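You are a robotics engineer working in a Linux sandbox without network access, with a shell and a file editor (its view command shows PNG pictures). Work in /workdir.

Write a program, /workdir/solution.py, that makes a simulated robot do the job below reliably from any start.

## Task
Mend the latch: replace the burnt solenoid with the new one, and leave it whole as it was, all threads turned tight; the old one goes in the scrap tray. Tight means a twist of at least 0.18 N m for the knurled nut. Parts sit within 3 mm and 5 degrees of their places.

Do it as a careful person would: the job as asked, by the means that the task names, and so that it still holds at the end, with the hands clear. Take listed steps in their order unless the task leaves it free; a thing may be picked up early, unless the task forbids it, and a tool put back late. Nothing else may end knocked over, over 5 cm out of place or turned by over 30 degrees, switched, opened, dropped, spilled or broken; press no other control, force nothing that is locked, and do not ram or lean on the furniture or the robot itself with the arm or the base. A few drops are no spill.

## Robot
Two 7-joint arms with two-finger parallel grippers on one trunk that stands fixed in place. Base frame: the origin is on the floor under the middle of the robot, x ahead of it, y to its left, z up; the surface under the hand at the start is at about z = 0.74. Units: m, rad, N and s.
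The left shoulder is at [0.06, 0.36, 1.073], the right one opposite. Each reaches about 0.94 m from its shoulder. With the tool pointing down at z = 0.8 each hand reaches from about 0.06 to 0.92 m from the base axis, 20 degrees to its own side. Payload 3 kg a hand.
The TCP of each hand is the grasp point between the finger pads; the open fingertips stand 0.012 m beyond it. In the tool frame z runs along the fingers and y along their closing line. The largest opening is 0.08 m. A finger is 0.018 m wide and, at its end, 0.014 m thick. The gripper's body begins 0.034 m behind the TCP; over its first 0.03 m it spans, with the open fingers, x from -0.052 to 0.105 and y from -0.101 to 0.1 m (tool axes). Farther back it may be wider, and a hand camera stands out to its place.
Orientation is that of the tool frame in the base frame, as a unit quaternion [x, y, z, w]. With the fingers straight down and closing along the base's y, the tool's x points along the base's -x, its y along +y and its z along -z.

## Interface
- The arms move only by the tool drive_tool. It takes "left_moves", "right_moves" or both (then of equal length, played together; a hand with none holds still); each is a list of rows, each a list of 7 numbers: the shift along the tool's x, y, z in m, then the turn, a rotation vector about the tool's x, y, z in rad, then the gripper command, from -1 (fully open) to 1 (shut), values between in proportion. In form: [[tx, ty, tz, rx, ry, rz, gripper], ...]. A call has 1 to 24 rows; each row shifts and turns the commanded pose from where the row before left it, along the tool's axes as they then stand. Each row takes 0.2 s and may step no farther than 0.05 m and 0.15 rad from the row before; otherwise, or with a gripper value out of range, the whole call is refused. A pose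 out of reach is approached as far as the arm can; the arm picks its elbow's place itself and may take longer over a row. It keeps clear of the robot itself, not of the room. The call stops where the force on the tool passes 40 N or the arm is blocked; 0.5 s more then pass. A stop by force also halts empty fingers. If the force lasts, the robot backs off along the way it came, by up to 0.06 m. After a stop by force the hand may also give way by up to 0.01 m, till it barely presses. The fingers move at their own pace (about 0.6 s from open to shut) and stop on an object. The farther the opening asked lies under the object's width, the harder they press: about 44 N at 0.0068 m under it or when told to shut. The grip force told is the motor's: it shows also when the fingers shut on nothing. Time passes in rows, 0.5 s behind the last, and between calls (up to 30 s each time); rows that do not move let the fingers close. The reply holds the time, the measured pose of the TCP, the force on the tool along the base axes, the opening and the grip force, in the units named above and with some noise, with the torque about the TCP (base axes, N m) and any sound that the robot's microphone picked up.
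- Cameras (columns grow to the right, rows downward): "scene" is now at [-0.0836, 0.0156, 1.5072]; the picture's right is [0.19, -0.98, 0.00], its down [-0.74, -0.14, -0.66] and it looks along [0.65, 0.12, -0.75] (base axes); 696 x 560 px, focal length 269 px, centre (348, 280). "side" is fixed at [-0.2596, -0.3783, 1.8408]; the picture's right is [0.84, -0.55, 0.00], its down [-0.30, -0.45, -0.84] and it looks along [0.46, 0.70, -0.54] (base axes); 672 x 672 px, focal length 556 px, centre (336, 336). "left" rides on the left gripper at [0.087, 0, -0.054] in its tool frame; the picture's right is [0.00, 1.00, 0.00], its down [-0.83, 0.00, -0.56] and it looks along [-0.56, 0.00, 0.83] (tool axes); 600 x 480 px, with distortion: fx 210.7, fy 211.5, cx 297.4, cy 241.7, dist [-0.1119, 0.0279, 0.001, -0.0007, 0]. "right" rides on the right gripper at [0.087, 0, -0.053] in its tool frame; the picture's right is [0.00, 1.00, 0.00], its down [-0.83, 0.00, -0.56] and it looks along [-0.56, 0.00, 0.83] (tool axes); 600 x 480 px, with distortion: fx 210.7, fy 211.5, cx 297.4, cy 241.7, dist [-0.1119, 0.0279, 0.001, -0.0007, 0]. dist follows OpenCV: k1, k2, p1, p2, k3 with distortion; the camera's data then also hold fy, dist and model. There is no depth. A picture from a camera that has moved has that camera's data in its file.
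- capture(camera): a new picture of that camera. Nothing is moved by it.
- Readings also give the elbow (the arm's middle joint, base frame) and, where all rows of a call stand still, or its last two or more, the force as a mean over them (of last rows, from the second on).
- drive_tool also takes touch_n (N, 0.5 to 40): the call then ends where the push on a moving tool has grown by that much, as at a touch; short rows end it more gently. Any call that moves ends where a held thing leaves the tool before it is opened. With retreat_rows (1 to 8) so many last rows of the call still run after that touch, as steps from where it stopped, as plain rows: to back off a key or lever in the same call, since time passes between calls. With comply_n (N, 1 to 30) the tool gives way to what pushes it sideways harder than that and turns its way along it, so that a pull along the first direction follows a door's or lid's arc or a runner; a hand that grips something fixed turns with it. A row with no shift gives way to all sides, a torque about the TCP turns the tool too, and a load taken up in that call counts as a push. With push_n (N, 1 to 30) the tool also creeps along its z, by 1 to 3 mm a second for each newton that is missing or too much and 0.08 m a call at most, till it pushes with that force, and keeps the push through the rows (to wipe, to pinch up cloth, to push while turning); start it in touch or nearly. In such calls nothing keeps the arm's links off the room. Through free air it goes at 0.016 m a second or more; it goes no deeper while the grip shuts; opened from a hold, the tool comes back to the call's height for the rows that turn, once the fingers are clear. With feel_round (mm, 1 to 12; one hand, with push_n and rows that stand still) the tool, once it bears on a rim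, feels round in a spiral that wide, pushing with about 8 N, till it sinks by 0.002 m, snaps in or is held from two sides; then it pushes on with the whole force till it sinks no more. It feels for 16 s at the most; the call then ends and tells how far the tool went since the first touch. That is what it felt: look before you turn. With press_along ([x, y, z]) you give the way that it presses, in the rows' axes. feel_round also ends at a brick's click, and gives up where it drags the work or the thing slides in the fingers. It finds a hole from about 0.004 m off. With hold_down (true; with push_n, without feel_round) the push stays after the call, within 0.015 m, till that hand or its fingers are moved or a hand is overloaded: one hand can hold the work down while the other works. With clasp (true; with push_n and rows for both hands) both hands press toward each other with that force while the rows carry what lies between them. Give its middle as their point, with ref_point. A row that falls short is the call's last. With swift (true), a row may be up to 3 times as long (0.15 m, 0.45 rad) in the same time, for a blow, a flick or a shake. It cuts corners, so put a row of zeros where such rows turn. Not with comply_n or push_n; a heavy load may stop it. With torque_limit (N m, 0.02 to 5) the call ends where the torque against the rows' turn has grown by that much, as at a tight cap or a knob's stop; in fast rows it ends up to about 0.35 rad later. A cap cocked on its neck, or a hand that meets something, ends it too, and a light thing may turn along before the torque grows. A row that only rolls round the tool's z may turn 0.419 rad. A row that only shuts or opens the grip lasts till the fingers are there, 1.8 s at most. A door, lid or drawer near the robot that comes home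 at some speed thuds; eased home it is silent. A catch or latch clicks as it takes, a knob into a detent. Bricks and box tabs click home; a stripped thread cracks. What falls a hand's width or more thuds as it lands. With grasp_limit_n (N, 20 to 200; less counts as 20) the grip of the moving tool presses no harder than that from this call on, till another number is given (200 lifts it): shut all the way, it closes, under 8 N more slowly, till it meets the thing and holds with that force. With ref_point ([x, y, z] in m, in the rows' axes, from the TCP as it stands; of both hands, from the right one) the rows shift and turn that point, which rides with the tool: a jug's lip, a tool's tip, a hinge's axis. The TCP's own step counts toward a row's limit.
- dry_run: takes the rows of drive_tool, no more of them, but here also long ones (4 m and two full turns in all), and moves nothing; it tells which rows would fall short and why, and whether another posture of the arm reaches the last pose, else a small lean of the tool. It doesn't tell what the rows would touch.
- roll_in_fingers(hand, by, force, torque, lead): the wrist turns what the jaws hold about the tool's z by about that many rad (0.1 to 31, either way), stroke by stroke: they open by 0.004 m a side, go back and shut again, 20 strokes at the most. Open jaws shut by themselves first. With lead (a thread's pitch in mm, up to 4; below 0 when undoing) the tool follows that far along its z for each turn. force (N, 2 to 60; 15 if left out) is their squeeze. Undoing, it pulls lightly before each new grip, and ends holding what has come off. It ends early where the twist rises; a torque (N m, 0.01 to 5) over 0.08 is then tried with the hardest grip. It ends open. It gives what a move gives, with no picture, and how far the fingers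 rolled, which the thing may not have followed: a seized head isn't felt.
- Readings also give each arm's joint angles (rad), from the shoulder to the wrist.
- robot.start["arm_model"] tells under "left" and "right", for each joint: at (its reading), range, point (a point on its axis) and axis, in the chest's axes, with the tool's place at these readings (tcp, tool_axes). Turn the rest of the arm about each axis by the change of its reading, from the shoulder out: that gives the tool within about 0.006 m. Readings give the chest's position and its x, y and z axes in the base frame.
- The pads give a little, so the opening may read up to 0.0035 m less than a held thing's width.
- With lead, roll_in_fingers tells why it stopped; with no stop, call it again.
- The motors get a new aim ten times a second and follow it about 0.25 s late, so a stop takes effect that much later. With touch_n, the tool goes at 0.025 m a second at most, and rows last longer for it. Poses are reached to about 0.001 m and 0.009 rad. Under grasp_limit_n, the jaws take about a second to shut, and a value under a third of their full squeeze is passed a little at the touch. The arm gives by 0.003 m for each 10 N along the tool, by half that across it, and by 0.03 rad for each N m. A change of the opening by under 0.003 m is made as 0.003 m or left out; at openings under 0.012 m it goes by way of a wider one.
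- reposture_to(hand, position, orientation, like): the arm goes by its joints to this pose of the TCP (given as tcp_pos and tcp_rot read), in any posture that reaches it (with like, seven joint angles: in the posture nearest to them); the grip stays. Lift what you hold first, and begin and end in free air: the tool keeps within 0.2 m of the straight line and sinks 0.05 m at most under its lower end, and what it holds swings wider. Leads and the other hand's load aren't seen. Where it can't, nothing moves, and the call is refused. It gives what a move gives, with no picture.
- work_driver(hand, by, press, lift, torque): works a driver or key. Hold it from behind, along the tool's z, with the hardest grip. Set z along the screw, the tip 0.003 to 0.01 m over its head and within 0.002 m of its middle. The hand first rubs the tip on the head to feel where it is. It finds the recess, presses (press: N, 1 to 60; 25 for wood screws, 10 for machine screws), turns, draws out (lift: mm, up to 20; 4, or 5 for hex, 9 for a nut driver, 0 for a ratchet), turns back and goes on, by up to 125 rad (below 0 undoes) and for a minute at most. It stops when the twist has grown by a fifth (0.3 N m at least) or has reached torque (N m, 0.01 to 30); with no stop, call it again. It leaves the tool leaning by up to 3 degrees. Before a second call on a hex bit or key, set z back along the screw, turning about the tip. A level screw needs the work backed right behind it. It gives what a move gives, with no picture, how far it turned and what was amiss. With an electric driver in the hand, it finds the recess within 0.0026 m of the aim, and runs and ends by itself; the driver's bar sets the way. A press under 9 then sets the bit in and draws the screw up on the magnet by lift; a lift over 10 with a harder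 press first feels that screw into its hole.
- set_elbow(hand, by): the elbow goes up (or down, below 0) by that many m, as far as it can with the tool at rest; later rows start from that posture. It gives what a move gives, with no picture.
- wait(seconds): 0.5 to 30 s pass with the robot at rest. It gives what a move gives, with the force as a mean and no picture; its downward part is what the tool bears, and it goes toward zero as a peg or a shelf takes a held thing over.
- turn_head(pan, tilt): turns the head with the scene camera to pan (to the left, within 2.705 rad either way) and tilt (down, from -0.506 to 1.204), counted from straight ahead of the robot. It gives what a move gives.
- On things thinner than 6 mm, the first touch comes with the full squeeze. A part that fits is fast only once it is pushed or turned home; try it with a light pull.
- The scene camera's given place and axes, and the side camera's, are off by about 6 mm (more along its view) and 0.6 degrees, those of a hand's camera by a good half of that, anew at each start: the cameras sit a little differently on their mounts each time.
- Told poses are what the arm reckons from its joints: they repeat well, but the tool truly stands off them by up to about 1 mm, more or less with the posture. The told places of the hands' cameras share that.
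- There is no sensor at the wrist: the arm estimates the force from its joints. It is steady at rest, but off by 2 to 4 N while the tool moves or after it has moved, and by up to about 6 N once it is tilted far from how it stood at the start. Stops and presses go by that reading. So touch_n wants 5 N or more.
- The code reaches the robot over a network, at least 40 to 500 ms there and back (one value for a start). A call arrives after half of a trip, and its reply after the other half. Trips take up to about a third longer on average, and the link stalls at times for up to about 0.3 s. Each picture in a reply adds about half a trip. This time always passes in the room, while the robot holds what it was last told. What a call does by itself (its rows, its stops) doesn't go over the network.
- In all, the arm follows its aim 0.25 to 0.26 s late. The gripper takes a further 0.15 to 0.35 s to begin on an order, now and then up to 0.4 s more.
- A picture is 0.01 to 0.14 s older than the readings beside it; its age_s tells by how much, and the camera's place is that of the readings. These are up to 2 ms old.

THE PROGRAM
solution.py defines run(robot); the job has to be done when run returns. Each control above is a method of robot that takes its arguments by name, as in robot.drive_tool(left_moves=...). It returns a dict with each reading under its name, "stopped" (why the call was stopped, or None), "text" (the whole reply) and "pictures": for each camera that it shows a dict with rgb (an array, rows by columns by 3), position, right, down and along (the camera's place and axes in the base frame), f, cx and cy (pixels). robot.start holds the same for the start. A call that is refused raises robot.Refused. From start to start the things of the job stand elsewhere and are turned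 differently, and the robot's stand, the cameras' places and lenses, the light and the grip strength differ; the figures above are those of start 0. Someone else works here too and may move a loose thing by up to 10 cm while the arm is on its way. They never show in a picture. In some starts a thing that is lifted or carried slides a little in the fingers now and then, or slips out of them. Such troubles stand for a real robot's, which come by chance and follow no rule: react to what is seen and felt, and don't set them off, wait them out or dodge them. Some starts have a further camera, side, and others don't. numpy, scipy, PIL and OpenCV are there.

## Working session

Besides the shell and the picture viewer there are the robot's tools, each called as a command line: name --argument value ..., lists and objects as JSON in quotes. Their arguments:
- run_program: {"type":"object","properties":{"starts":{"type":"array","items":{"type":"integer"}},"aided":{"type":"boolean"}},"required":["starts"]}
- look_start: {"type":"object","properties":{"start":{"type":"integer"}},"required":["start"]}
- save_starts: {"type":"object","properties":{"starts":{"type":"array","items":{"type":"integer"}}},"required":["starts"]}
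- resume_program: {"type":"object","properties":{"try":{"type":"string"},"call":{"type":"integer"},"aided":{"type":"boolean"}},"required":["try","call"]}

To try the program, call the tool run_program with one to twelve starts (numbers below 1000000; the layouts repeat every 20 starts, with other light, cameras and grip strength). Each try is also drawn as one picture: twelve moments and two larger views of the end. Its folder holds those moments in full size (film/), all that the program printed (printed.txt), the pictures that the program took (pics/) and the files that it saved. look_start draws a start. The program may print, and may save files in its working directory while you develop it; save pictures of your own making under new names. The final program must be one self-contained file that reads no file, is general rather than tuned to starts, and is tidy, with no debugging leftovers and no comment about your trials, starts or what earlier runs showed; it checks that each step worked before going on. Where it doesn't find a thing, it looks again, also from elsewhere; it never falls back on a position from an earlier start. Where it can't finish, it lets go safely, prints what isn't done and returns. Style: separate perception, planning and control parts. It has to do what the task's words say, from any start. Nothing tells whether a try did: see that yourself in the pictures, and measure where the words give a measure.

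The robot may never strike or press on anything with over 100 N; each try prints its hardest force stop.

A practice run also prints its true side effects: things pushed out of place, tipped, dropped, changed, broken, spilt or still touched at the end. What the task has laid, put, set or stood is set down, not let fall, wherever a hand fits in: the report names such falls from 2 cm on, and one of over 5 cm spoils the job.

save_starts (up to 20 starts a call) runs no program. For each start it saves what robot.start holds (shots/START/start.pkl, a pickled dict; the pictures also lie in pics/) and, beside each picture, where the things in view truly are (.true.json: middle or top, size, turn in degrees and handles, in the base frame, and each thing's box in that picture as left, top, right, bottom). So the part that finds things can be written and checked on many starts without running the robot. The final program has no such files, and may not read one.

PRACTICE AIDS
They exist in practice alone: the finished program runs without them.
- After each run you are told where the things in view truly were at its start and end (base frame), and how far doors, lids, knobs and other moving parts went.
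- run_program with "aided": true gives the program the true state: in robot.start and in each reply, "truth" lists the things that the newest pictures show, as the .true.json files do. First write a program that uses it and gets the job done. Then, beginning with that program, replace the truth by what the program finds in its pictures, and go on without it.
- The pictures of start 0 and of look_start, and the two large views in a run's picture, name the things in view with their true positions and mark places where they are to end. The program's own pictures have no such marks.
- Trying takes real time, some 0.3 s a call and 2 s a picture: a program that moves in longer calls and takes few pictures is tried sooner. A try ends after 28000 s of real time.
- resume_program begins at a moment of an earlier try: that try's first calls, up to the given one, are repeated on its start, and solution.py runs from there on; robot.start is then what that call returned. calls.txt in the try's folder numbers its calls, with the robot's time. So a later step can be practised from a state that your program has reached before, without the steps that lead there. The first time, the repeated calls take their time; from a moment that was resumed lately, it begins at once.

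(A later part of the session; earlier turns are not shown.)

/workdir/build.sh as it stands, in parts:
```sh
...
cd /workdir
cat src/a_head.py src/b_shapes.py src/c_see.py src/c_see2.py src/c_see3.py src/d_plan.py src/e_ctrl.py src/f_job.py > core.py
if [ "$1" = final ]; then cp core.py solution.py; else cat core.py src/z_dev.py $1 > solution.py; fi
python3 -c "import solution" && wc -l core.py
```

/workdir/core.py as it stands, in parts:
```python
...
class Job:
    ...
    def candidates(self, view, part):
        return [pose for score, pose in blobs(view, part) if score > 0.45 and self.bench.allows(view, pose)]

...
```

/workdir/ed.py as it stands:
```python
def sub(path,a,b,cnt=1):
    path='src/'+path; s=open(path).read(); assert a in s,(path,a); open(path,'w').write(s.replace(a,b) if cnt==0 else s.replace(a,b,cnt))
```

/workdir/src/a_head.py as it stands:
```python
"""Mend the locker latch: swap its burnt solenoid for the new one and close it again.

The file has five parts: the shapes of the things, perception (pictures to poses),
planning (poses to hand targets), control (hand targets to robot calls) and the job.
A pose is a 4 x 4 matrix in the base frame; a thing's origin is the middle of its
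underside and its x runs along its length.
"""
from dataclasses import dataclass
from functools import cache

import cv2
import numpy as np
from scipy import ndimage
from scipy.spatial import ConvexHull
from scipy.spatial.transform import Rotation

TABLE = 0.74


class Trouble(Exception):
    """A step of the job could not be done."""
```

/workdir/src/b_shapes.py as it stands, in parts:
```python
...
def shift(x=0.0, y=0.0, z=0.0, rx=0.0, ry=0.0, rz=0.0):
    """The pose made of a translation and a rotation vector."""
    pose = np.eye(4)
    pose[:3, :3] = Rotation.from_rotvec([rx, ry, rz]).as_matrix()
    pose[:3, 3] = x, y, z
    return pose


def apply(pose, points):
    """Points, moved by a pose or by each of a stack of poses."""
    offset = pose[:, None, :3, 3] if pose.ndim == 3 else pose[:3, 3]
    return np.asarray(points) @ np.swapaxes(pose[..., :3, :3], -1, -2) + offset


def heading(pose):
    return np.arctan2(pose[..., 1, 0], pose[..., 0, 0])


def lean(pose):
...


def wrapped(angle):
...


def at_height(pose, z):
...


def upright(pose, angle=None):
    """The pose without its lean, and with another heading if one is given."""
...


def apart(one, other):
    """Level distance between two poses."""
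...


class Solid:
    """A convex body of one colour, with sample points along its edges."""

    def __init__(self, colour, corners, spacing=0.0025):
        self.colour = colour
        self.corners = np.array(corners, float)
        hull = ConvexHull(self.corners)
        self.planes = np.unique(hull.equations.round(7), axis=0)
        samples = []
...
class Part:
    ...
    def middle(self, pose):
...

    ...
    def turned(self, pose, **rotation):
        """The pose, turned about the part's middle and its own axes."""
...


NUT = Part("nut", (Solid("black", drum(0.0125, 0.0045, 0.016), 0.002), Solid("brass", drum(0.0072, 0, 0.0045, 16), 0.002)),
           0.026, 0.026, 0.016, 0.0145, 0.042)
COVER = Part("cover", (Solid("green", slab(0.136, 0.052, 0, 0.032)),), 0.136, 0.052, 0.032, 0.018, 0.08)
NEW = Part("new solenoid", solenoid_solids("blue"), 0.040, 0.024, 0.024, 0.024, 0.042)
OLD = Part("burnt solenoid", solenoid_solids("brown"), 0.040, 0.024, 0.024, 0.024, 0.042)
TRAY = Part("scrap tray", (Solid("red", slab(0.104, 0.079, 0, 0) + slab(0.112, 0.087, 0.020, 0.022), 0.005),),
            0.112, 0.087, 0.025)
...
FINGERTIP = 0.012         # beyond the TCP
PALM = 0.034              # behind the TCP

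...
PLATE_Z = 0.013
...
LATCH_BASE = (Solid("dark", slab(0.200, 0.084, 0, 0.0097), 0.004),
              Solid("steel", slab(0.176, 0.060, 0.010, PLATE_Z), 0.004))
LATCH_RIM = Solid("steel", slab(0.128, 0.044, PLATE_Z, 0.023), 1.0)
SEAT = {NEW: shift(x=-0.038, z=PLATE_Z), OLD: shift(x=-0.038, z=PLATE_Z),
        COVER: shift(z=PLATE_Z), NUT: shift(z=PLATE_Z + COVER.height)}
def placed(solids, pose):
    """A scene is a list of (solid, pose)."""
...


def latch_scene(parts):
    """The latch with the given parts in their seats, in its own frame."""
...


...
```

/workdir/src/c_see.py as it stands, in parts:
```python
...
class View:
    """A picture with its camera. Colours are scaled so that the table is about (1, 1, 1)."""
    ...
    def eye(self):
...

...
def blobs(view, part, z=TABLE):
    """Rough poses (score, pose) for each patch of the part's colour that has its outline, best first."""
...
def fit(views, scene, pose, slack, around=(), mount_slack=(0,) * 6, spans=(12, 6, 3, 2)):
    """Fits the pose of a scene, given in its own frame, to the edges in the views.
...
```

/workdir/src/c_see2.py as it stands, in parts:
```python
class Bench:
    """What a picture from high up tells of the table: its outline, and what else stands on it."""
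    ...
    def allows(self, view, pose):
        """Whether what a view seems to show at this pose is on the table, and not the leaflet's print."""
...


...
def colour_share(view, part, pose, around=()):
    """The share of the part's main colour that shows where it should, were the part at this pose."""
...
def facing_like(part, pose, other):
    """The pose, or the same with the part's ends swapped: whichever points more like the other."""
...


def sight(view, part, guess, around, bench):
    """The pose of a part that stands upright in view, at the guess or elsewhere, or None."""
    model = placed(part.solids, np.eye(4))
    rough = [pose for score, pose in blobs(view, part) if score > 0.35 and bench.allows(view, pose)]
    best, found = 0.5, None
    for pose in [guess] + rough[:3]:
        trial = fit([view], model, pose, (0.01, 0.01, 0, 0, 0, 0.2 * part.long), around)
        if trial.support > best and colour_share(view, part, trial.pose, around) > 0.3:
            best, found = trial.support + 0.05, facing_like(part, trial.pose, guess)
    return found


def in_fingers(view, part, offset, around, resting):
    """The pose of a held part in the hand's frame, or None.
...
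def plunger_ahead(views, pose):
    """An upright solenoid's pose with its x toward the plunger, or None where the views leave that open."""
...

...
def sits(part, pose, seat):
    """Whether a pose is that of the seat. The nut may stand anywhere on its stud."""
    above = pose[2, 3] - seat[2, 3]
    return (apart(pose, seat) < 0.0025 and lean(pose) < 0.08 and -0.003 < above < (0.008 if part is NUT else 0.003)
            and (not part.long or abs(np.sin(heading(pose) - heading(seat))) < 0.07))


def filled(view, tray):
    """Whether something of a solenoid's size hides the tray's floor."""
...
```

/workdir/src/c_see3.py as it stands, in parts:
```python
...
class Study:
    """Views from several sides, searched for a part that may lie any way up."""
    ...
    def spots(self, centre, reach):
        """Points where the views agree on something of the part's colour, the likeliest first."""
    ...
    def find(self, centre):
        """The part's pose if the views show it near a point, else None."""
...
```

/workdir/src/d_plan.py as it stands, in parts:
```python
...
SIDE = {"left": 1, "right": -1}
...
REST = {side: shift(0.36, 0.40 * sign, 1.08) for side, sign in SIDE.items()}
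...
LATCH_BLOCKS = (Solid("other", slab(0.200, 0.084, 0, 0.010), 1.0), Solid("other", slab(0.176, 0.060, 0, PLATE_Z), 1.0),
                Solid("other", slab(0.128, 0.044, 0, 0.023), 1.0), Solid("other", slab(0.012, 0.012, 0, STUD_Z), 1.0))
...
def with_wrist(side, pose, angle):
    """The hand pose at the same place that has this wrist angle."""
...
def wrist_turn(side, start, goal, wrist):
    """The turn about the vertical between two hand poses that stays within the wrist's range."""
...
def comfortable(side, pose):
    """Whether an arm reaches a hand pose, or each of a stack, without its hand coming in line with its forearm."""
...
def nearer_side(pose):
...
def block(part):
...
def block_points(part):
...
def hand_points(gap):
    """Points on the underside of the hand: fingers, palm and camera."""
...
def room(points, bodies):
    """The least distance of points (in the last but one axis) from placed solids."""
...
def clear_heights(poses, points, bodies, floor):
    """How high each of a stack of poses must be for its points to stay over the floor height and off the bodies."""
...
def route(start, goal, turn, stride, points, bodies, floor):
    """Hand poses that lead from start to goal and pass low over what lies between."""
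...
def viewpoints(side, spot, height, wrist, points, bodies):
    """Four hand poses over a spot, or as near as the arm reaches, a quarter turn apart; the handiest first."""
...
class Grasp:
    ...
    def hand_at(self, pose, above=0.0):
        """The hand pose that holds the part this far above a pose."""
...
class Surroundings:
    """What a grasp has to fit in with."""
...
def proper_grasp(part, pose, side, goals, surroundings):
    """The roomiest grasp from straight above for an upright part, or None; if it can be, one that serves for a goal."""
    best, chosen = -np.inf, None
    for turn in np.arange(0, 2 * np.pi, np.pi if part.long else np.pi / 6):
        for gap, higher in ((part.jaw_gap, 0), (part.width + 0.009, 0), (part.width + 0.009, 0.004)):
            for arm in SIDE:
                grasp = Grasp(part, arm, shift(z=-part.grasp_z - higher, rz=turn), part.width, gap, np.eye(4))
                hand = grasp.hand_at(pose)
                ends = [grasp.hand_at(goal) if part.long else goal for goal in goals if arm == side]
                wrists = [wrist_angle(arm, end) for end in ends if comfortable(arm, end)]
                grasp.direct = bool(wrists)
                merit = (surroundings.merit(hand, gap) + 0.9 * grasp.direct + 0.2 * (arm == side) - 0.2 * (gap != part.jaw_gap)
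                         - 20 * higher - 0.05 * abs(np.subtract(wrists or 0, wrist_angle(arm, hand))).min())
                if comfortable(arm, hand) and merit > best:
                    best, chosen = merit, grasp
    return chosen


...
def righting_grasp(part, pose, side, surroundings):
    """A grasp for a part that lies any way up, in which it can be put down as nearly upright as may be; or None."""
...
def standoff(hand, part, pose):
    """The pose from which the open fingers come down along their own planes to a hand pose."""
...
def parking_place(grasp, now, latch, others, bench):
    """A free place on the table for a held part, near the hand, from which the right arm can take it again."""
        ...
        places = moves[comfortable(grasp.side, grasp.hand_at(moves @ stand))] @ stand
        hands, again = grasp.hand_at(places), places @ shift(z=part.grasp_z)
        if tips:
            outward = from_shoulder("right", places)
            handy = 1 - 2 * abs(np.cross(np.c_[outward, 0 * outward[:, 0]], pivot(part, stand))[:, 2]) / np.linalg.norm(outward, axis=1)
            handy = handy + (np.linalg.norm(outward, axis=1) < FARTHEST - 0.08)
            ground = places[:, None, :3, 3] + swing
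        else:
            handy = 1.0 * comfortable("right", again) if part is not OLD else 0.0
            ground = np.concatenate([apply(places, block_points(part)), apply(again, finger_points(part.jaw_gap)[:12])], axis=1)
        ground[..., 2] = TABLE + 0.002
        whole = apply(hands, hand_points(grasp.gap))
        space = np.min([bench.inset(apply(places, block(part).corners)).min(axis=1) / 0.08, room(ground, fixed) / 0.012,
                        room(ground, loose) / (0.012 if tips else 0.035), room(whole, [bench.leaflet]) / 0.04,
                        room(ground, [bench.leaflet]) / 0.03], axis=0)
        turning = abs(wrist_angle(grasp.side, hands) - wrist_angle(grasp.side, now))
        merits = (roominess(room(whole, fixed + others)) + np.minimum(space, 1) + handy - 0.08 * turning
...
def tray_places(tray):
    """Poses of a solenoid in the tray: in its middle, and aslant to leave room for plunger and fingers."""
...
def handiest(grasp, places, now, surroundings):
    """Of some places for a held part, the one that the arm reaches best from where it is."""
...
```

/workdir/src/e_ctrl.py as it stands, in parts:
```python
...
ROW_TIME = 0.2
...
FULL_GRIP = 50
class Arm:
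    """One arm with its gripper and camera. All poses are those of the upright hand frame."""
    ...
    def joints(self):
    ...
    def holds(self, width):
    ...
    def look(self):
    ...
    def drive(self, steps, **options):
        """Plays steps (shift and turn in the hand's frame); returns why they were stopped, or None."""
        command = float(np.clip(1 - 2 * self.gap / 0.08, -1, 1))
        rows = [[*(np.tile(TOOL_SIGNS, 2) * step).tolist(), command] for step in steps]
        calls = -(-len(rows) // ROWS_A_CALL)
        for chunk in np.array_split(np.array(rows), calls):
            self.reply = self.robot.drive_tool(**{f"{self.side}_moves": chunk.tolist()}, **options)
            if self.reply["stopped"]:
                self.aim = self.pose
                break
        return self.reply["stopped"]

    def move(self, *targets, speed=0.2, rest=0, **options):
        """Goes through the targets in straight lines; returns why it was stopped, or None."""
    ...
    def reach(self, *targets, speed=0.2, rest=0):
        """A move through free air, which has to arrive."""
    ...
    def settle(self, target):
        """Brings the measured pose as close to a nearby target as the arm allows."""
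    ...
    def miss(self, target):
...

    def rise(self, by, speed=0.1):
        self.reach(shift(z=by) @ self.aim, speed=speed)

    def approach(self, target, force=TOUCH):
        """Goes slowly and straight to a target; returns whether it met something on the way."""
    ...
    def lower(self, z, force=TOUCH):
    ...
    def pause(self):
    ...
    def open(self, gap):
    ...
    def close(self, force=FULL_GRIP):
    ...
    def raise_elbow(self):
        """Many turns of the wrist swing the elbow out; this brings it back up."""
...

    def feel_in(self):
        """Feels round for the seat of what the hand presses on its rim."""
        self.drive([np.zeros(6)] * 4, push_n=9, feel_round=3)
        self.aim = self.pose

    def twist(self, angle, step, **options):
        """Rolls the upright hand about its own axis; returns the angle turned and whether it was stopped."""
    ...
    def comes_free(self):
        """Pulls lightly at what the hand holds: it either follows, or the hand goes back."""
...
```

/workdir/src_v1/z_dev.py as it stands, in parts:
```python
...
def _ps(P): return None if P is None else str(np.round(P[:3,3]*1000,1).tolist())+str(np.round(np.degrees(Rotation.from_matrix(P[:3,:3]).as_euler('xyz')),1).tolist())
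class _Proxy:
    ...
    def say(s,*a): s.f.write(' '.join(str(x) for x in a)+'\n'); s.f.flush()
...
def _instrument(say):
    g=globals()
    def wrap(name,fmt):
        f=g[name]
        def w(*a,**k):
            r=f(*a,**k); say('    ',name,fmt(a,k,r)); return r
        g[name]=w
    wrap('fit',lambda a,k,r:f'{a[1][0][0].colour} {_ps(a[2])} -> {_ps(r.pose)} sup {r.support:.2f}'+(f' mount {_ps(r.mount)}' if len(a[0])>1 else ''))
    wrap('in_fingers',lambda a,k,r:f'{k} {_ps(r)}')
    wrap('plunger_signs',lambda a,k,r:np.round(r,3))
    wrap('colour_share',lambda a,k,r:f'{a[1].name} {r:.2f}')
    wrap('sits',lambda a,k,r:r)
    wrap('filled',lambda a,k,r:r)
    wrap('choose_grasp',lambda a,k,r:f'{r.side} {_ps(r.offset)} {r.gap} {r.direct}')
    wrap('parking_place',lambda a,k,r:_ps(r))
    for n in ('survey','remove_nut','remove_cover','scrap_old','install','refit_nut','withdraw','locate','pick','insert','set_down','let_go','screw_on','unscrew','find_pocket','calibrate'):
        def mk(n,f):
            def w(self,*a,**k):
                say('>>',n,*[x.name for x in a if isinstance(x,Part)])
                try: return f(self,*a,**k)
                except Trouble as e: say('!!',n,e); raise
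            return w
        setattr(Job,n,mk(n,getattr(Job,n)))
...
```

```bash
cd /workdir && cat > src/f_job.py <<'EOF'
# ---------------------------------------------------------------------------
# The job
# ---------------------------------------------------------------------------

THREAD = 0.006            # how far the nut rises before it is free
NUT_GRIP_Z = 0.019        # of the TCP over the nut's seat
NUT_TORQUE = 0.28         # leaves room for the noise of the reading
STROKE = np.radians(270)
MOST_STROKES = 14
MOUNT_SLACK = (0.003, 0.003, 0.008, 0.007, 0.007, 0.007)


class Job:
    def __init__(self, robot):
        self.robot = robot
        self.arms = {side: Arm(robot, side) for side in SIDE}
        self.right = self.arms["right"]
        self.latch = None
        self.bench = None
        self.where = {}               # the last known pose of each part
        self.seated = set()           # the parts that sit in the latch
        self.plunger_known = False    # whether the new solenoid's pose points to its plunger
        self.calibrated = set()       # the arms whose camera's mount is known
        self.held = None              # the grasp in which a part is held
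        self.failed = []              # hand poses at which a grasp has gone wrong

    # The steps, in their order

    def steps(self):
        return [("find the latch", self.survey),
                ("find the tray and the new solenoid", self.take_stock),
                ("take the nut off", lambda: self.take_off(NUT)),
                ("take the cover off", lambda: self.take_off(COVER)),
                ("find the burnt solenoid", self.find_pocket),
                ("put the burnt solenoid in the scrap tray", self.scrap_old),
                ("fit the new solenoid", lambda: self.install(NEW)),
                ("put the cover back", lambda: self.install(COVER)),
                ("turn the nut tight", self.refit_nut),
                ("take the hands away", self.withdraw)]

    def survey(self):
        """Finds the latch, calibrates the right camera on it and maps the table."""
        arm = self.right
        self.rest(self.arms["left"])
        high, latch = self.find_latch()
        closed = latch_scene({COVER, NUT})
        views = [high]
        for z, turn in ((0.16, -np.pi / 2), (0.10, np.pi / 2), (0.09, 0)):
            hand = latch @ shift(z=z, rz=turn)
            arm.reach(upright(hand, heading(arm.aim)), hand, rest=2)
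            views.append(arm.look())
        found = fit(views, closed, latch, (0.01, 0.01, 0, 0, 0, 0.05), (), MOUNT_SLACK, (24, 14, 8, 4, 2, 2))
        if found.support < 0.6:
            raise Trouble("the latch does not look as expected")

        height = arm.feel_height(found.pose @ SEAT[NUT], NUT.jaw_gap)
        if abs(height) > 0.004:
            raise Trouble("the cover's top is not where it seemed")
        found = fit(views, closed, shift(z=height) @ found.pose, (0.002, 0.002, 0, 0, 0, 0.01), (), MOUNT_SLACK, (4, 2, 2))
        self.latch, arm.mount = found.pose, found.mount
        self.calibrated.add(arm)
        self.seated = {NUT, COVER, OLD}
        self.where = {part: self.seat(part) for part in self.seated}

        trays = [(TRAY.solids[0], pose) for score, pose in blobs(high, TRAY)[:1] if score > 0.6]
        self.bench = Bench(high, self.latch, self.scene() + trays)
        for part in (TRAY, NEW):
            self.where.update((part, pose) for pose in candidates(high, part, self.bench)[:1])

    def take_stock(self):
        """Looks for what the first view did not show, so that nothing is put down on it."""
        if TRAY not in self.where:
            self.look_in_tray()
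        if NEW not in self.where:
            self.locate(NEW)

    def take_off(self, part):
        self.locate(part)
        if room(apply(self.where[part], block_points(part)), self.bodies(part)) < 0.015:
            self.pick(part, "right", [])
            self.park()

    def find_pocket(self):
        """Looks into the open latch for the burnt solenoid, which tells which way round the latch is."""
        ends = [self.latch, self.latch @ shift(rz=np.pi)]
        for turn in (0, -np.pi / 2):
            self.travel(self.right, self.latch @ shift(z=0.1, rz=turn), rest=1)
            view = self.right.look()
            shares = [colour_share(view, OLD, end @ SEAT[OLD]) for end in ends]
            if max(shares) > min(shares) + 0.3:
                if shares[1] > shares[0]:
                    self.latch = ends[1]
                    self.where[COVER] = COVER.turned(self.where[COVER], rz=np.pi)
                self.where[OLD] = self.seat(OLD)
                return
        raise Trouble("the burnt solenoid does not show in the latch")

    def scrap_old(self):
        if not self.look_in_tray() or OLD in self.seated:
            self.fetch(OLD, nearer_side(self.where[TRAY]), tray_places(self.where[TRAY]))
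            self.set_down(self.over_tray())
            if not self.look_in_tray():
                raise Trouble("the burnt solenoid does not show in the tray")
        del self.where[OLD]

    def install(self, part):
        self.fetch(part, "right", [self.seat(part)])
        self.insert(self.seat(part), 0.002)
        self.release(self.seat(part))
        self.locate(part)
        if part not in self.seated:
            raise Trouble(f"the {part.name} does not sit in its place")

    def refit_nut(self):
        wound = with_wrist("right", shift(z=THREAD) @ self.seat(NUT), STROKE / 2)
        self.fetch(NUT, "right", [wound])
        self.catch_thread(wound)
        self.run_down()
        self.release(self.seat(NUT))
        if abs(self.right.feel_height(upright(self.seat(NUT) @ shift(z=NUT.height), heading(self.right.aim)), 0.012)) > 0.002:
            raise Trouble("the nut has come tight short of the cover")

    def withdraw(self):
        for arm in self.arms.values():
            self.rest(arm)

    # What is known

    @property
    def holder(self):
        return self.arms[self.held.side]

    def seat(self, part):
        return self.latch @ SEAT[part]

    def loose(self, *without):
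        """The parts other than these and the held one, with their poses."""
        return [(part, pose) for part, pose in self.where.items() if part not in (*without, self.held and self.held.part)]

    def scene(self, *without):
        """What the cameras should see, but for the given parts."""
        parts = self.loose(TRAY, *without)
        if self.held and self.held.part not in without:
            parts.append((self.held.part, self.holder.pose @ self.held.offset))
        return placed((*LATCH_BASE, LATCH_RIM), self.latch) + [body for part, pose in parts for body in placed(part.solids, pose)]

    def clutter(self, *without):
        return [(block(part), pose) for part, pose in self.loose(*without)] + self.bench.heaps

    def bodies(self, *without):
        """What the hands must keep clear of."""
        return placed(LATCH_BLOCKS, self.latch) + self.clutter(*without) + [self.bench.leaflet]

    def surroundings(self, *without):
        return Surroundings(placed(LATCH_BLOCKS, self.latch) + self.clutter(*without), self.bench.leaflet, self.failed)

    # Looking

    def find_latch(self):
        """Looks down on the latch from high up; returns that view and the latch's rough pose."""
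        arm = self.right
        for rough in self.latch_hints():
            arm.reach(at_height(arm.aim, max(arm.aim[2, 3], REST["right"][2, 3])),
                      shift(rough[0, 3] + 0.037, rough[1, 3] - 0.12, 1.10), rest=1)
            view = arm.look()
            for score, pose in blobs(view, COVER, TABLE + PLATE_Z):
                if score > 0.8 and apart(pose, rough) < 0.04:
                    latch = at_height(upright(pose, heading(pose) % np.pi), TABLE)
                    return view, fit([view], latch_scene({COVER, NUT}), latch, (0.01, 0.01, 0, 0, 0, 0.1), spans=(4, 2)).pose
        raise Trouble("the latch is nowhere to be seen")

    def latch_hints(self):
        """Places where the head's camera sees something like the cover: as it stands, then with the hands away."""
        for pan in (None, 0.0, 0.4, -0.4):
            if pan is not None:
                self.withdraw()
                self.robot.turn_head(pan=pan, tilt=0.95)
            view = View(self.robot.capture(camera="scene")["pictures"]["scene"])
            yield from (pose for score, pose in blobs(view, COVER, TABLE + PLATE_Z)[:2]
                        if score > 0.8 and comfortable("right", upright(pose, 0)))

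    def calibrate(self, arm):
        """Finds how an arm's camera sits on its mount, from two opposite views of the latch."""
        views = []
        for z, turn in ((0.16, np.pi / 2), (0.11, -np.pi / 2)):
            self.go(arm, self.latch @ shift(z=z, rz=turn), rest=2)
            views.append(arm.look())
        found = fit(views, latch_scene(self.seated - {OLD}), self.latch, (0,) * 6, (), MOUNT_SLACK, (16, 8, 4, 2, 2))
        if found.support < 0.5:
            raise Trouble(f"the {arm.side} camera does not show the latch as expected")
        arm.mount = found.mount
        self.calibrated.add(arm)

    def views_of(self, side, spot, height):
        """Views of a spot from four sides, taken one by one."""
        arm = self.arms[side]
        arm.open(WIDEST)
        hands = viewpoints(side, spot, height, arm.wrist, hand_points(WIDEST), self.bodies())
        self.travel(arm, hands[0], rest=1)
        yield arm.look()
        for hand in hands[1:]:
            arm.reach(hand, rest=1)
            yield arm.look()
        arm.raise_elbow()

    def study(self, part, spot, height):
        side = "right" if comfortable("right", with_wrist("right", shift(*spot), 0)) else nearer_side(shift(*spot))
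        return Study(list(self.views_of(side, spot, height)), part, self.scene(part), self.bench)

    def searches(self, part):
        """Points at which a part may be: its last known place, then what shows from high over the table."""
        last = part.middle(self.where.get(part, self.latch))
        if part in self.where:
            yield last
        for sideways in (0.0, -0.18, 0.12):
            yield from self.study(part, self.latch[:3, 3] + (0, sideways, 0), 0.25).spots(last, 0.6)[:3]

    def locate(self, part):
        """Finds a part, however it lies, and notes its pose."""
        if part in self.seated:
            return
        for spot in self.searches(part):
            for last in (False, True):
                study = self.study(part, spot, 0.06 + part.length / 4)
                pose = study.find(spot)
                if pose is None:
                    break
                if last or apart(shift(*part.middle(pose)), shift(*spot)) < 0.03:
                    return self.note(part, pose, study.views)
                spot = part.middle(pose)
        raise Trouble(f"the {part.name} is nowhere to be seen")

    def note(self, part, pose, views):
        if sits(part, pose, self.seat(part)):
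            self.seated.add(part)
            pose = self.seat(part)
        if part is NEW:
            ahead = plunger_ahead(views, pose) if stands(pose) else None
            self.plunger_known = ahead is not None
            pose = ahead if self.plunger_known else pose
        elif part is COVER:
            pose = facing_like(part, pose, self.where[part])
        self.where[part] = pose

    def look_in_tray(self):
        """Finds the tray and notes its pose; returns whether something lies in it."""
        for spot in self.searches(TRAY):
            guess = self.where.get(TRAY, shift(*spot[:2], TABLE))
            for view in self.views_of(nearer_side(shift(*spot)), spot, 0.09):
                tray = sight(view, TRAY, guess, self.scene(), self.bench)
                if tray is not None:
                    self.where[TRAY] = tray
                    if apart(tray, shift(*spot)) > 0.04:
                        raise Trouble("the tray has been moved")
                    return filled(view, tray)
        raise Trouble("the tray is nowhere to be seen")

    def still_there(self, part, view):
        """Whether a standing part is where it was found; notes where the view shows it."""
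        pose = self.where[part]
        seen = sight(view, part, pose, self.scene(part), self.bench)
        if seen is None:
            return colour_share(view, part, pose, self.scene(part)) > 0.5
        self.where[part] = seen
        return alike(seen, pose, 0.004)

    def follow_slide(self):
        """Looks whether the held part has sunk or tipped between the pads."""
        grasp = self.held
        seen = in_fingers(self.holder.look(), grasp.part, grasp.offset, self.scene(grasp.part), resting=False)
        if seen is not None and (abs(seen - grasp.offset)[2, 3] > 0.0015 or lean(np.linalg.inv(grasp.offset) @ seen) > 0.05):
            grasp.offset = seen

    # Moving

    def passage(self, arm):
        """The points that move with a hand, what they must keep clear of, and how high over the table."""
        points = hand_points(arm.opening)
        if not self.held:
            return points, self.bodies(), 0.04
        part = self.held.part
        return np.vstack([points, apply(self.held.offset, block_points(part))]), self.bodies(), 0.04 if part is OLD else 0.01

    def clear_over(self, arm, hand):
        """The lowest pose over a hand pose from which the hand is free to move."""
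        return at_height(hand, clear_heights(hand[None], *self.passage(arm))[0])

    def rest(self, arm):
        rest = REST[arm.side]
        if apart(arm.aim, rest) < 0.01:
            return
        if self.bench:
            self.go(arm, rest)
        else:
            arm.reach(at_height(upright(arm.aim), rest[2, 3]), rest)

    def travel(self, arm, goal, rest=0):
        for other in self.arms.values():
            if other is not arm:
                self.rest(other)
        if arm not in self.calibrated:
            self.calibrate(arm)
        self.go(arm, goal, rest)

    def go(self, arm, goal, rest=0):
        speed = 0.12 if self.held else 0.24
        turn = wrist_turn(arm.side, arm.aim, goal, arm.wrist)
        arm.reach(*route(arm.aim, goal, turn, 0.8 * speed * ROW_TIME, *self.passage(arm)), speed=speed, rest=rest)
        self.check_grip()

    def check_grip(self):
        if self.held and not self.holder.holds(self.held.width):
            raise Trouble(f"the {self.held.part.name} has slipped out")

    # Taking and putting

    def fetch(self, part, side, goals):
        """Takes a part so that it can be brought to a goal; by way of the table where it lies badly."""
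        for _ in range(5):
            self.locate(part)
            self.pick(part, side, goals if part is not NEW or self.plunger_known else [])
            if self.held.direct:
                return
            self.park()
        raise Trouble(f"the {part.name} cannot be taken the right way round")

    def pick(self, part, side, goals):
        """Grips a part where it was found and lifts it clear."""
        if part is NUT and part in self.seated:
            return self.unscrew()
        pose, surroundings = self.where[part], self.surroundings(part)
        proper = (part in self.seated or stands(pose)) and proper_grasp(part, pose, side, goals, surroundings)
        grasp = proper or righting_grasp(part, pose, side, surroundings)
        if not grasp:
            raise Trouble(f"the fingers have no room at the {part.name}")
        arm, watched = self.arms[grasp.side], proper and part is not OLD
        arm.open(grasp.gap)
        self.travel(arm, standoff(grasp.hand_at(pose), part, pose), rest=1)
        if watched and part not in self.seated and not self.still_there(part, arm.look()):
            raise Trouble(f"the {part.name} has been moved")
        self.grip(arm, grasp)
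        if watched and part not in self.seated:
            seen = in_fingers(arm.look(), part, grasp.offset, self.scene(part), resting=True)
            grasp.offset = grasp.offset if seen is None else seen
        self.lift_out()
        if watched:
            self.follow_slide()

    def grip(self, arm, grasp):
        part, pose = grasp.part, self.where[grasp.part]
        hand = grasp.hand_at(pose)
        self.failed.append(hand)
        arm.settle(standoff(hand, part, pose))
        if arm.approach(hand) and arm.miss(hand)[0] > 0.004:
            raise Trouble(f"the hand met something on its way to the {part.name}")
        arm.close()
        if not arm.holds(grasp.width):
            self.seated.discard(part)
            raise Trouble(f"the fingers did not close on the {part.name}")
        self.failed.pop()
        grasp.offset = np.linalg.inv(arm.aim) @ pose
        self.held = grasp

    def lift_out(self):
        self.seated.discard(self.held.part)
        self.holder.reach(self.clear_over(self.holder, self.holder.aim), speed=0.025)
        self.check_grip()

    def park(self):
        self.set_down(parking_place(self.held, self.holder.aim, self.latch, self.clutter(), self.bench))

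    def over_tray(self):
        """Brings the held solenoid over the tray; returns its place in there."""
        arm = self.holder
        for _ in range(4):
            tray = self.where[TRAY]
            place = handiest(self.held, tray_places(tray), arm.aim, self.surroundings(TRAY))
            self.travel(arm, self.clear_over(arm, self.held.hand_at(place)), rest=1)
            seen = sight(arm.look(), TRAY, tray, self.scene(), self.bench)
            if seen is None:
                break
            self.where[TRAY] = seen
            if alike(seen, tray, 0.012):
                return seen @ np.linalg.inv(tray) @ place
        raise Trouble("the tray does not stay in its place")

    def set_down(self, place):
        arm, part = self.holder, self.held.part
        hand = self.held.hand_at(place)
        self.travel(arm, self.clear_over(arm, hand))
        touched = arm.lower(hand[2, 3] - 0.02)
        self.check_grip()
        if not touched or arm.pose[2, 3] > hand[2, 3] + 0.018:
            raise Trouble(f"the {part.name} did not come to rest where it should")
        self.release(place)

    def release(self, place):
        arm, grasp = self.holder, self.held
        self.where[grasp.part], self.held = place, None
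        arm.open(grasp.gap)
        arm.reach(standoff(arm.aim, grasp.part, place), speed=0.1)

    def insert(self, seat, tolerance):
        """Lowers the held part to its seat, feeling for the way in where it does not go at once."""
        arm, grasp = self.holder, self.held
        stage = seat @ shift(x=-0.02) if grasp.part is NEW else seat      # keeps the plunger off the stud
        for _ in range(3):
            self.travel(arm, self.clear_over(arm, grasp.hand_at(stage)), rest=2)
            self.follow_slide()
            hand = grasp.hand_at(seat)
            above = at_height(hand, self.clear_over(arm, grasp.hand_at(stage))[2, 3])
            arm.reach(above, speed=0.05, rest=1)
            arm.settle(above)
            for press in (lambda: arm.lower(hand[2, 3] - 0.005), lambda: arm.lower(hand[2, 3] - 0.005, 12), arm.feel_in):
                press()
                self.check_grip()
                if arm.pose[2, 3] < hand[2, 3] + tolerance:
                    return
            arm.reach(at_height(arm.aim, above[2, 3]), speed=0.025)
        raise Trouble(f"the {grasp.part.name} does not go into its place")

    # The nut

    def grip_nut(self, wrist, force=FULL_GRIP):
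        """Grips the nut on its stud anew, with the wrist wound to this angle."""
        arm = self.right
        hand = with_wrist("right", self.seat(NUT) @ shift(z=NUT_GRIP_Z), wrist)
        self.held = None
        arm.open(NUT.jaw_gap)
        arm.raise_elbow()
        if apart(arm.aim, hand) > 0.003 or arm.aim[2, 3] > hand[2, 3] + 0.008:
            self.travel(arm, standoff(hand, NUT, shift(z=THREAD) @ self.seat(NUT)))
            arm.settle(arm.aim)
            if arm.approach(hand):
                raise Trouble("the hand met something on its way to the nut")
        else:
            arm.reach(upright(hand, heading(arm.aim)), hand)
        arm.close(force)
        if not arm.holds(NUT.width):
            self.seated.discard(NUT)
            raise Trouble("the fingers did not close on the nut")
        self.held = Grasp(NUT, "right", shift(z=THREAD - NUT_GRIP_Z), NUT.width, NUT.jaw_gap, np.eye(4), True)

    def unscrew(self):
        for _ in range(MOST_STROKES):
            self.grip_nut(-STROKE / 2)
            self.right.twist(STROKE, 0.4)
            if self.right.comes_free():
                return self.lift_out()
        raise Trouble("the nut does not come off")

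    def catch_thread(self, wound):
        """Turns the held nut on its stud under a light push, till it no longer lifts off."""
        arm = self.right
        for _ in range(3):
            self.insert(wound @ shift(rz=heading(self.held.offset)), 0.0013)
            arm.move(at_height(arm.aim, arm.pose[2, 3] - 0.0025))
            arm.twist(-STROKE, 0.2, torque_limit=NUT_TORQUE)
            if not arm.comes_free():
                self.seated.add(NUT)
                self.where[NUT] = self.seat(NUT)
                return
        raise Trouble("the nut does not catch its thread")

    def run_down(self):
        for left in reversed(range(MOST_STROKES)):
            self.grip_nut(STROKE / 2, 30)
            _, stopped = self.right.twist(-STROKE, 0.4, torque_limit=0.2)
            if (stopped or not left) and self.comes_tight():
                return
        raise Trouble("the nut does not come tight")

    def comes_tight(self):
        """Turns the nut slowly; it is tight when it twice in a row meets the full twist almost at once."""
        firm = 0
        for _ in range(5):
            self.grip_nut(0.5)
            angle, stopped = self.right.twist(-1.0, 0.05, torque_limit=NUT_TORQUE)
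            firm = firm + 1 if angle < 0.3 else 0
            if firm == 2 or not stopped:
                break
        return firm == 2

    # Mishaps

    def attempt(self, step, tries=8):
        """Does a step, starting it over from a safe state when something goes wrong."""
        for left in reversed(range(tries)):
            try:
                return step()
            except Trouble as trouble:
                print(f"{trouble}; {'trying again' if left else 'giving up'}")
                self.let_go()
                if not left:
                    raise

    def let_go(self):
        """Puts down what is carried, or notes where it was lost, and raises the hands."""
        if self.held and self.held.part not in self.seated:
            arm = self.holder
            arm.pause()
            for _ in range(2):
                if self.held and arm.holds(self.held.width):
                    with suppress(Trouble):
                        self.park()
            if self.held:
                if arm.holds(self.held.width):
                    arm.lower(TABLE)
                self.where[self.held.part] = arm.pose @ self.held.offset
        self.held = None
        for arm in self.arms.values():
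            if arm.pose[2, 3] < TABLE + 0.1:
                arm.open(min(max(arm.gap, arm.opening + 0.012), WIDEST))
                arm.move(at_height(arm.pose, TABLE + 0.11), speed=0.06)


def run(robot):
    job = Job(robot)
    steps = job.steps()
    for done, (_, step) in enumerate(steps):
        try:
            job.attempt(step)
        except (Trouble, robot.Refused) as trouble:
            if not isinstance(trouble, Trouble):
                job.let_go()
            print(f"Stopped: {trouble}. Not done: {'; '.join(name for name, _ in steps[done:])}.")
            return
    print("The latch is mended, and the burnt solenoid lies in the scrap tray.")
EOF
python3 - <<'EOF'
from ed import sub
sub('a_head.py','from dataclasses import dataclass','from contextlib import suppress\nfrom dataclasses import dataclass')
sub('b_shapes.py','PALM = 0.034 ','WIDEST = 0.08             # opening of the jaws\nPALM = 0.034 ')
sub('b_shapes.py','''class Solid:''','''def alike(one, other, distance):
    return apart(one, other) < distance and abs(wrapped(heading(one) - heading(other))) < 0.1


def stands(pose):
    """Whether a pose is upright on the table."""
    return lean(pose) < 1e-3 and abs(pose[2, 3] - TABLE) < 1e-4


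class Solid:''')
sub('c_see2.py','''def sight(view''','''def candidates(view, part, bench):
    """Rough poses at which a part may stand on the table, best first."""
    return [pose for score, pose in blobs(view, part) if score > 0.4 and bench.allows(view, pose)]


def sight(view''')
sub('c_see2.py','''    rough = [pose for score, pose in blobs(view, part) if score > 0.35 and bench.allows(view, pose)]
''','')
sub('c_see2.py','[guess] + rough[:3]','[guess] + candidates(view, part, bench)[:3]')
sub('c_see2.py','''    above = pose[2, 3] - seat[2, 3]
    return (apart(pose, seat) < 0.0025 and lean(pose) < 0.08 and -0.003 < above < (0.008 if part is NUT else 0.003)
            and (not part.long or abs(np.sin(heading(pose) - heading(seat))) < 0.07))
''','''    *aside, above = part.middle(pose) - part.middle(seat)
    axis, askew, highest = (2, 0.15, 0.008) if part is NUT else (0, 0.08, 0.003)
    return (np.hypot(*aside) < 0.0025 and -0.003 < above < highest
            and abs(pose[:3, axis] @ seat[:3, axis]) > np.cos(askew))
''')
sub('d_plan.py','for goal in goals if arm == side]','for goal in goals if arm == side or part is OLD]')
sub('d_plan.py','- 20 * higher -','- 60 * higher -')
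sub('d_plan.py','handy = 1.0 * comfortable("right", again) if part is not OLD else 0.0','handy = 1.0 * comfortable("right", again) + (part is OLD) * comfortable("left", again)')
sub('e_ctrl.py','2 * self.gap / 0.08','2 * self.gap / WIDEST')
sub('e_ctrl.py','''    def rise(self, by, speed=0.1):
        self.reach(shift(z=by) @ self.aim, speed=speed)

''','')
sub('e_ctrl.py','''    def feel_in(self):''','''    def feel_height(self, face, gap):
        """How far a level face lies above the given pose of it, as the fingertips find it."""
        hand = face @ shift(z=FINGERTIP)
        self.open(gap)
        self.reach(shift(z=0.015) @ hand, speed=0.1)
        self.lower(hand[2, 3] - 0.006)
        height = self.pose[2, 3] - hand[2, 3]
        self.reach(shift(z=0.007) @ self.aim)
        return height

    def feel_in(self):''')
sub('z_dev.py',"""    wrap('choose_grasp',lambda a,k,r:f'{r.side} {_ps(r.offset)} {r.gap} {r.direct}')
""","""    for n in ('proper_grasp','righting_grasp'): wrap(n,lambda a,k,r:r and f'{r.side} {_ps(r.offset)} w{r.width} g{r.gap} {r.direct} rest {_ps(r.rest)}')
    wrap('hole_sign',lambda a,k,r:round(r,2))
    def mwrap(cls,name,fmt):
        f=getattr(cls,name)
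        def w(*a,**k):
            r=f(*a,**k); say('    ',name,fmt(a,k,r)); return r
        setattr(cls,name,w)
    mwrap(Study,'find',lambda a,k,r:f'{a[0].part.name} {_ps(r)}')
    mwrap(Study,'rough_pose',lambda a,k,r:f'{np.round(a[1],3)} {r[1]:.2f}')
    mwrap(Study,'spots',lambda a,k,r:np.round(r[:4],3).tolist())
    mwrap(Arm,'feel_height',lambda a,k,r:round(r,4))
    mwrap(Arm,'twist',lambda a,k,r:f'{r[0]:.2f} {r[1]} j3 {a[0].joints[2]}')
""")
sub('z_dev.py',"('survey','remove_nut','remove_cover','scrap_old','install','refit_nut','withdraw','locate','pick','insert','set_down','let_go','screw_on','unscrew','find_pocket','calibrate')","('survey','take_off','scrap_old','install','refit_nut','withdraw','locate','pick','insert','set_down','let_go','catch_thread','run_down','comes_tight','unscrew','find_pocket','calibrate','look_in_tray','over_tray')")
EOF
./build.sh && grep -n "opening=0.08\|0\.08)" src/c_see.py | head
```

```text
1740 core.py
15:    def __init__(self, picture, mount=np.eye(4), camera_to_hand=None, opening=0.08):
```

run_program --starts '[0,6]' --aided true

```text
start 0: the program ran to its end; ended at 483 s after 283 calls; force stops 0; side effects: none; picture: runs/021_start0/film.png
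truly, at the start (base frame, m): solenoid middle [0.657, 0.021, 0.752], turned -125.0 degrees; latch cover middle [0.548, 0.051, 0.769], turned -90.0 degrees; knurled nut middle [0.548, 0.051, 0.793], turned -90.0 degrees; scrap tray top [0.577, 0.231, 0.744], turned -4.0 degrees; leaflet middle [0.946, -0.013, 0.873], turned -91.0 degrees; scrap tray middle [0.577, 0.231, 0.752], turned -4.0 degrees; orange t-shirt middle [0.547, -0.456, 0.763], its own corners (two of the hem, then the upper outer ends) [[0.458, -0.476, 0.742], [0.528, -0.535, 0.755], [0.602, -0.544, 0.751], [0.512, -0.355, 0.741]], the middle of its top edge [0.654, -0.489, 0.754], 24% lying open
truly, at the end (base frame, m): solenoid middle [0.548, 0.019, 0.765], turned -90.0 degrees; latch cover middle [0.548, 0.051, 0.769], turned -90.0 degrees; knurled nut middle [0.548, 0.051, 0.793], turned 158.0 degrees; burnt solenoid middle [0.572, 0.236, 0.756], turned -59.0 degrees; scrap tray top [0.577, 0.231, 0.744], turned -4.0 degrees; orange t-shirt middle [0.547, -0.456, 0.763], its own corners (two of the hem, then the upper outer ends) [[0.458, -0.476, 0.742], [0.528, -0.535, 0.755], [0.602, -0.544, 0.751], [0.512, -0.355, 0.741]], the middle of its top edge [0.654, -0.489, 0.754], 24% lying open; scrap tray middle [0.577, 0.231, 0.752], turned -4.0 degrees
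the right hand did not arrive (stopped in row 10 (right hand): the held thing left the tool; the commanded pose is now the measured one); trying again
The latch is mended, and the burnt solenoid lies in the scrap tray.

start 6: the program ran to its end; ended at 1763 s after 906 calls; force stops 1, the hardest at 41 N; side effects: none; picture: runs/021_start6/film.png
truly, at the start (base frame, m): solenoid middle [0.374, -0.065, 0.752], turned -28.0 degrees; latch cover middle [0.448, -0.049, 0.769], turned -90.0 degrees; knurled nut middle [0.448, -0.049, 0.793], turned -90.0 degrees; scrap tray top [0.434, 0.143, 0.744], turned -14.0 degrees; leaflet middle [0.848, -0.118, 0.873], turned -98.0 degrees; scrap tray middle [0.434, 0.143, 0.752], turned -14.0 degrees
truly, at the end (base frame, m): solenoid middle [0.448, -0.081, 0.765], turned -89.0 degrees; latch cover middle [0.448, -0.049, 0.769], turned -90.0 degrees; knurled nut middle [0.448, -0.049, 0.793], turned 123.0 degrees; burnt solenoid middle [0.433, 0.15, 0.756], turned -69.0 degrees; scrap tray top [0.434, 0.143, 0.744], turned -14.0 degrees; orange t-shirt middle [0.447, -0.556, 0.763], its own corners (two of the hem, then the upper outer ends) [[0.358, -0.576, 0.742], [0.428, -0.635, 0.755], [0.502, -0.644, 0.751], [0.412, -0.455, 0.741]], the middle of its top edge [0.554, -0.589, 0.754], 24% lying open; scrap tray middle [0.434, 0.143, 0.752], turned -14.0 degrees
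the new solenoid cannot be taken the right way round; trying again
the right hand did not arrive (stopped in row 5 (right hand): the held thing left the tool; the commanded pose is now the measured one); trying again
the new solenoid cannot be taken the right way round; trying again
the new solenoid cannot be taken the right way round; trying again
the new solenoid cannot be taken the right way round; trying again
the cover does not sit in its place; trying again
the cover does not sit in its place; trying again
the cover does not sit in its place; trying again
the cover does not sit in its place; trying again
the fingers did not close on the cover; trying again
The latch is mended, and the burnt solenoid lies in the scrap tray.
```

```bash
cd /workdir && grep -n "plunger_signs\|find \|hole_sign\|sits\|^>>\|^!!" runs/021_start6/log.txt | sed -e 's/, /,/g' | cut -c1-150 | sed -n '1,60p'; echo ...; grep -n "plunger_signs" runs/021_start0/log.txt
```

```text
1:>> survey
21:>> take_off nut
22:>> locate nut
23:>> pick nut
24:>> unscrew
106:>> set_down
113:>> take_off cover
114:>> locate cover
115:>> pick cover
132:>> set_down
139:>> find_pocket
144:>> scrap_old
145:>> look_in_tray
147:>> calibrate
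165:>> locate burnt solenoid
166:>> pick burnt solenoid
176:>> over_tray
183:>> set_down
191:>> look_in_tray
203:>> install new solenoid
204:>> locate new solenoid
218:     find new solenoid [372.9,-77.0,751.5][-77.5,0.4,-27.8]
219:     sits False
220:>> pick new solenoid
233:>> set_down
241:>> locate new solenoid
254:     find new solenoid [524.6,-355.2,751.3][-77.0,-0.5,-1.5]
255:     sits False
256:>> pick new solenoid
268:>> set_down
276:>> locate new solenoid
290:     find new solenoid [528.7,-315.4,752.0][-90.0,0.0,179.2]
291:     sits False
292:>> pick new solenoid
305:>> set_down
313:>> locate new solenoid
326:     find new solenoid [528.4,-347.5,751.7][-78.8,-0.6,-0.9]
327:     sits False
328:>> pick new solenoid
341:>> set_down
349:>> locate new solenoid
362:     find new solenoid [528.1,-301.3,752.0][-90.0,-0.0,-179.6]
363:     sits False
364:>> pick new solenoid
377:>> set_down
385:!! install the new solenoid cannot be taken the right way round
386:>> let_go
389:>> install new solenoid
390:>> locate new solenoid
402:     find new solenoid [528.9,-307.7,745.9][-44.6,1.7,178.9]
403:     sits False
404:>> pick new solenoid
417:>> set_down
425:>> locate new solenoid
438:     find new solenoid [527.7,-343.5,751.7][-80.0,-1.0,-1.6]
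439:     sits False
440:>> pick new solenoid
453:>> set_down
456:!! set_down the right hand did not arrive (stopped in row 5 (right hand): the held thing left the tool; the commanded pose is now the measured one
457:!! install the right hand did not arrive (stopped in row 5 (right hand): the held thing left the tool; the commanded pose is now the measured one)
...
243:     plunger_signs [0.003 0.07 ]
244:     plunger_signs [0.002 0.   ]
245:     plunger_signs [0.    0.246]
246:     plunger_signs [0.    0.616]
```

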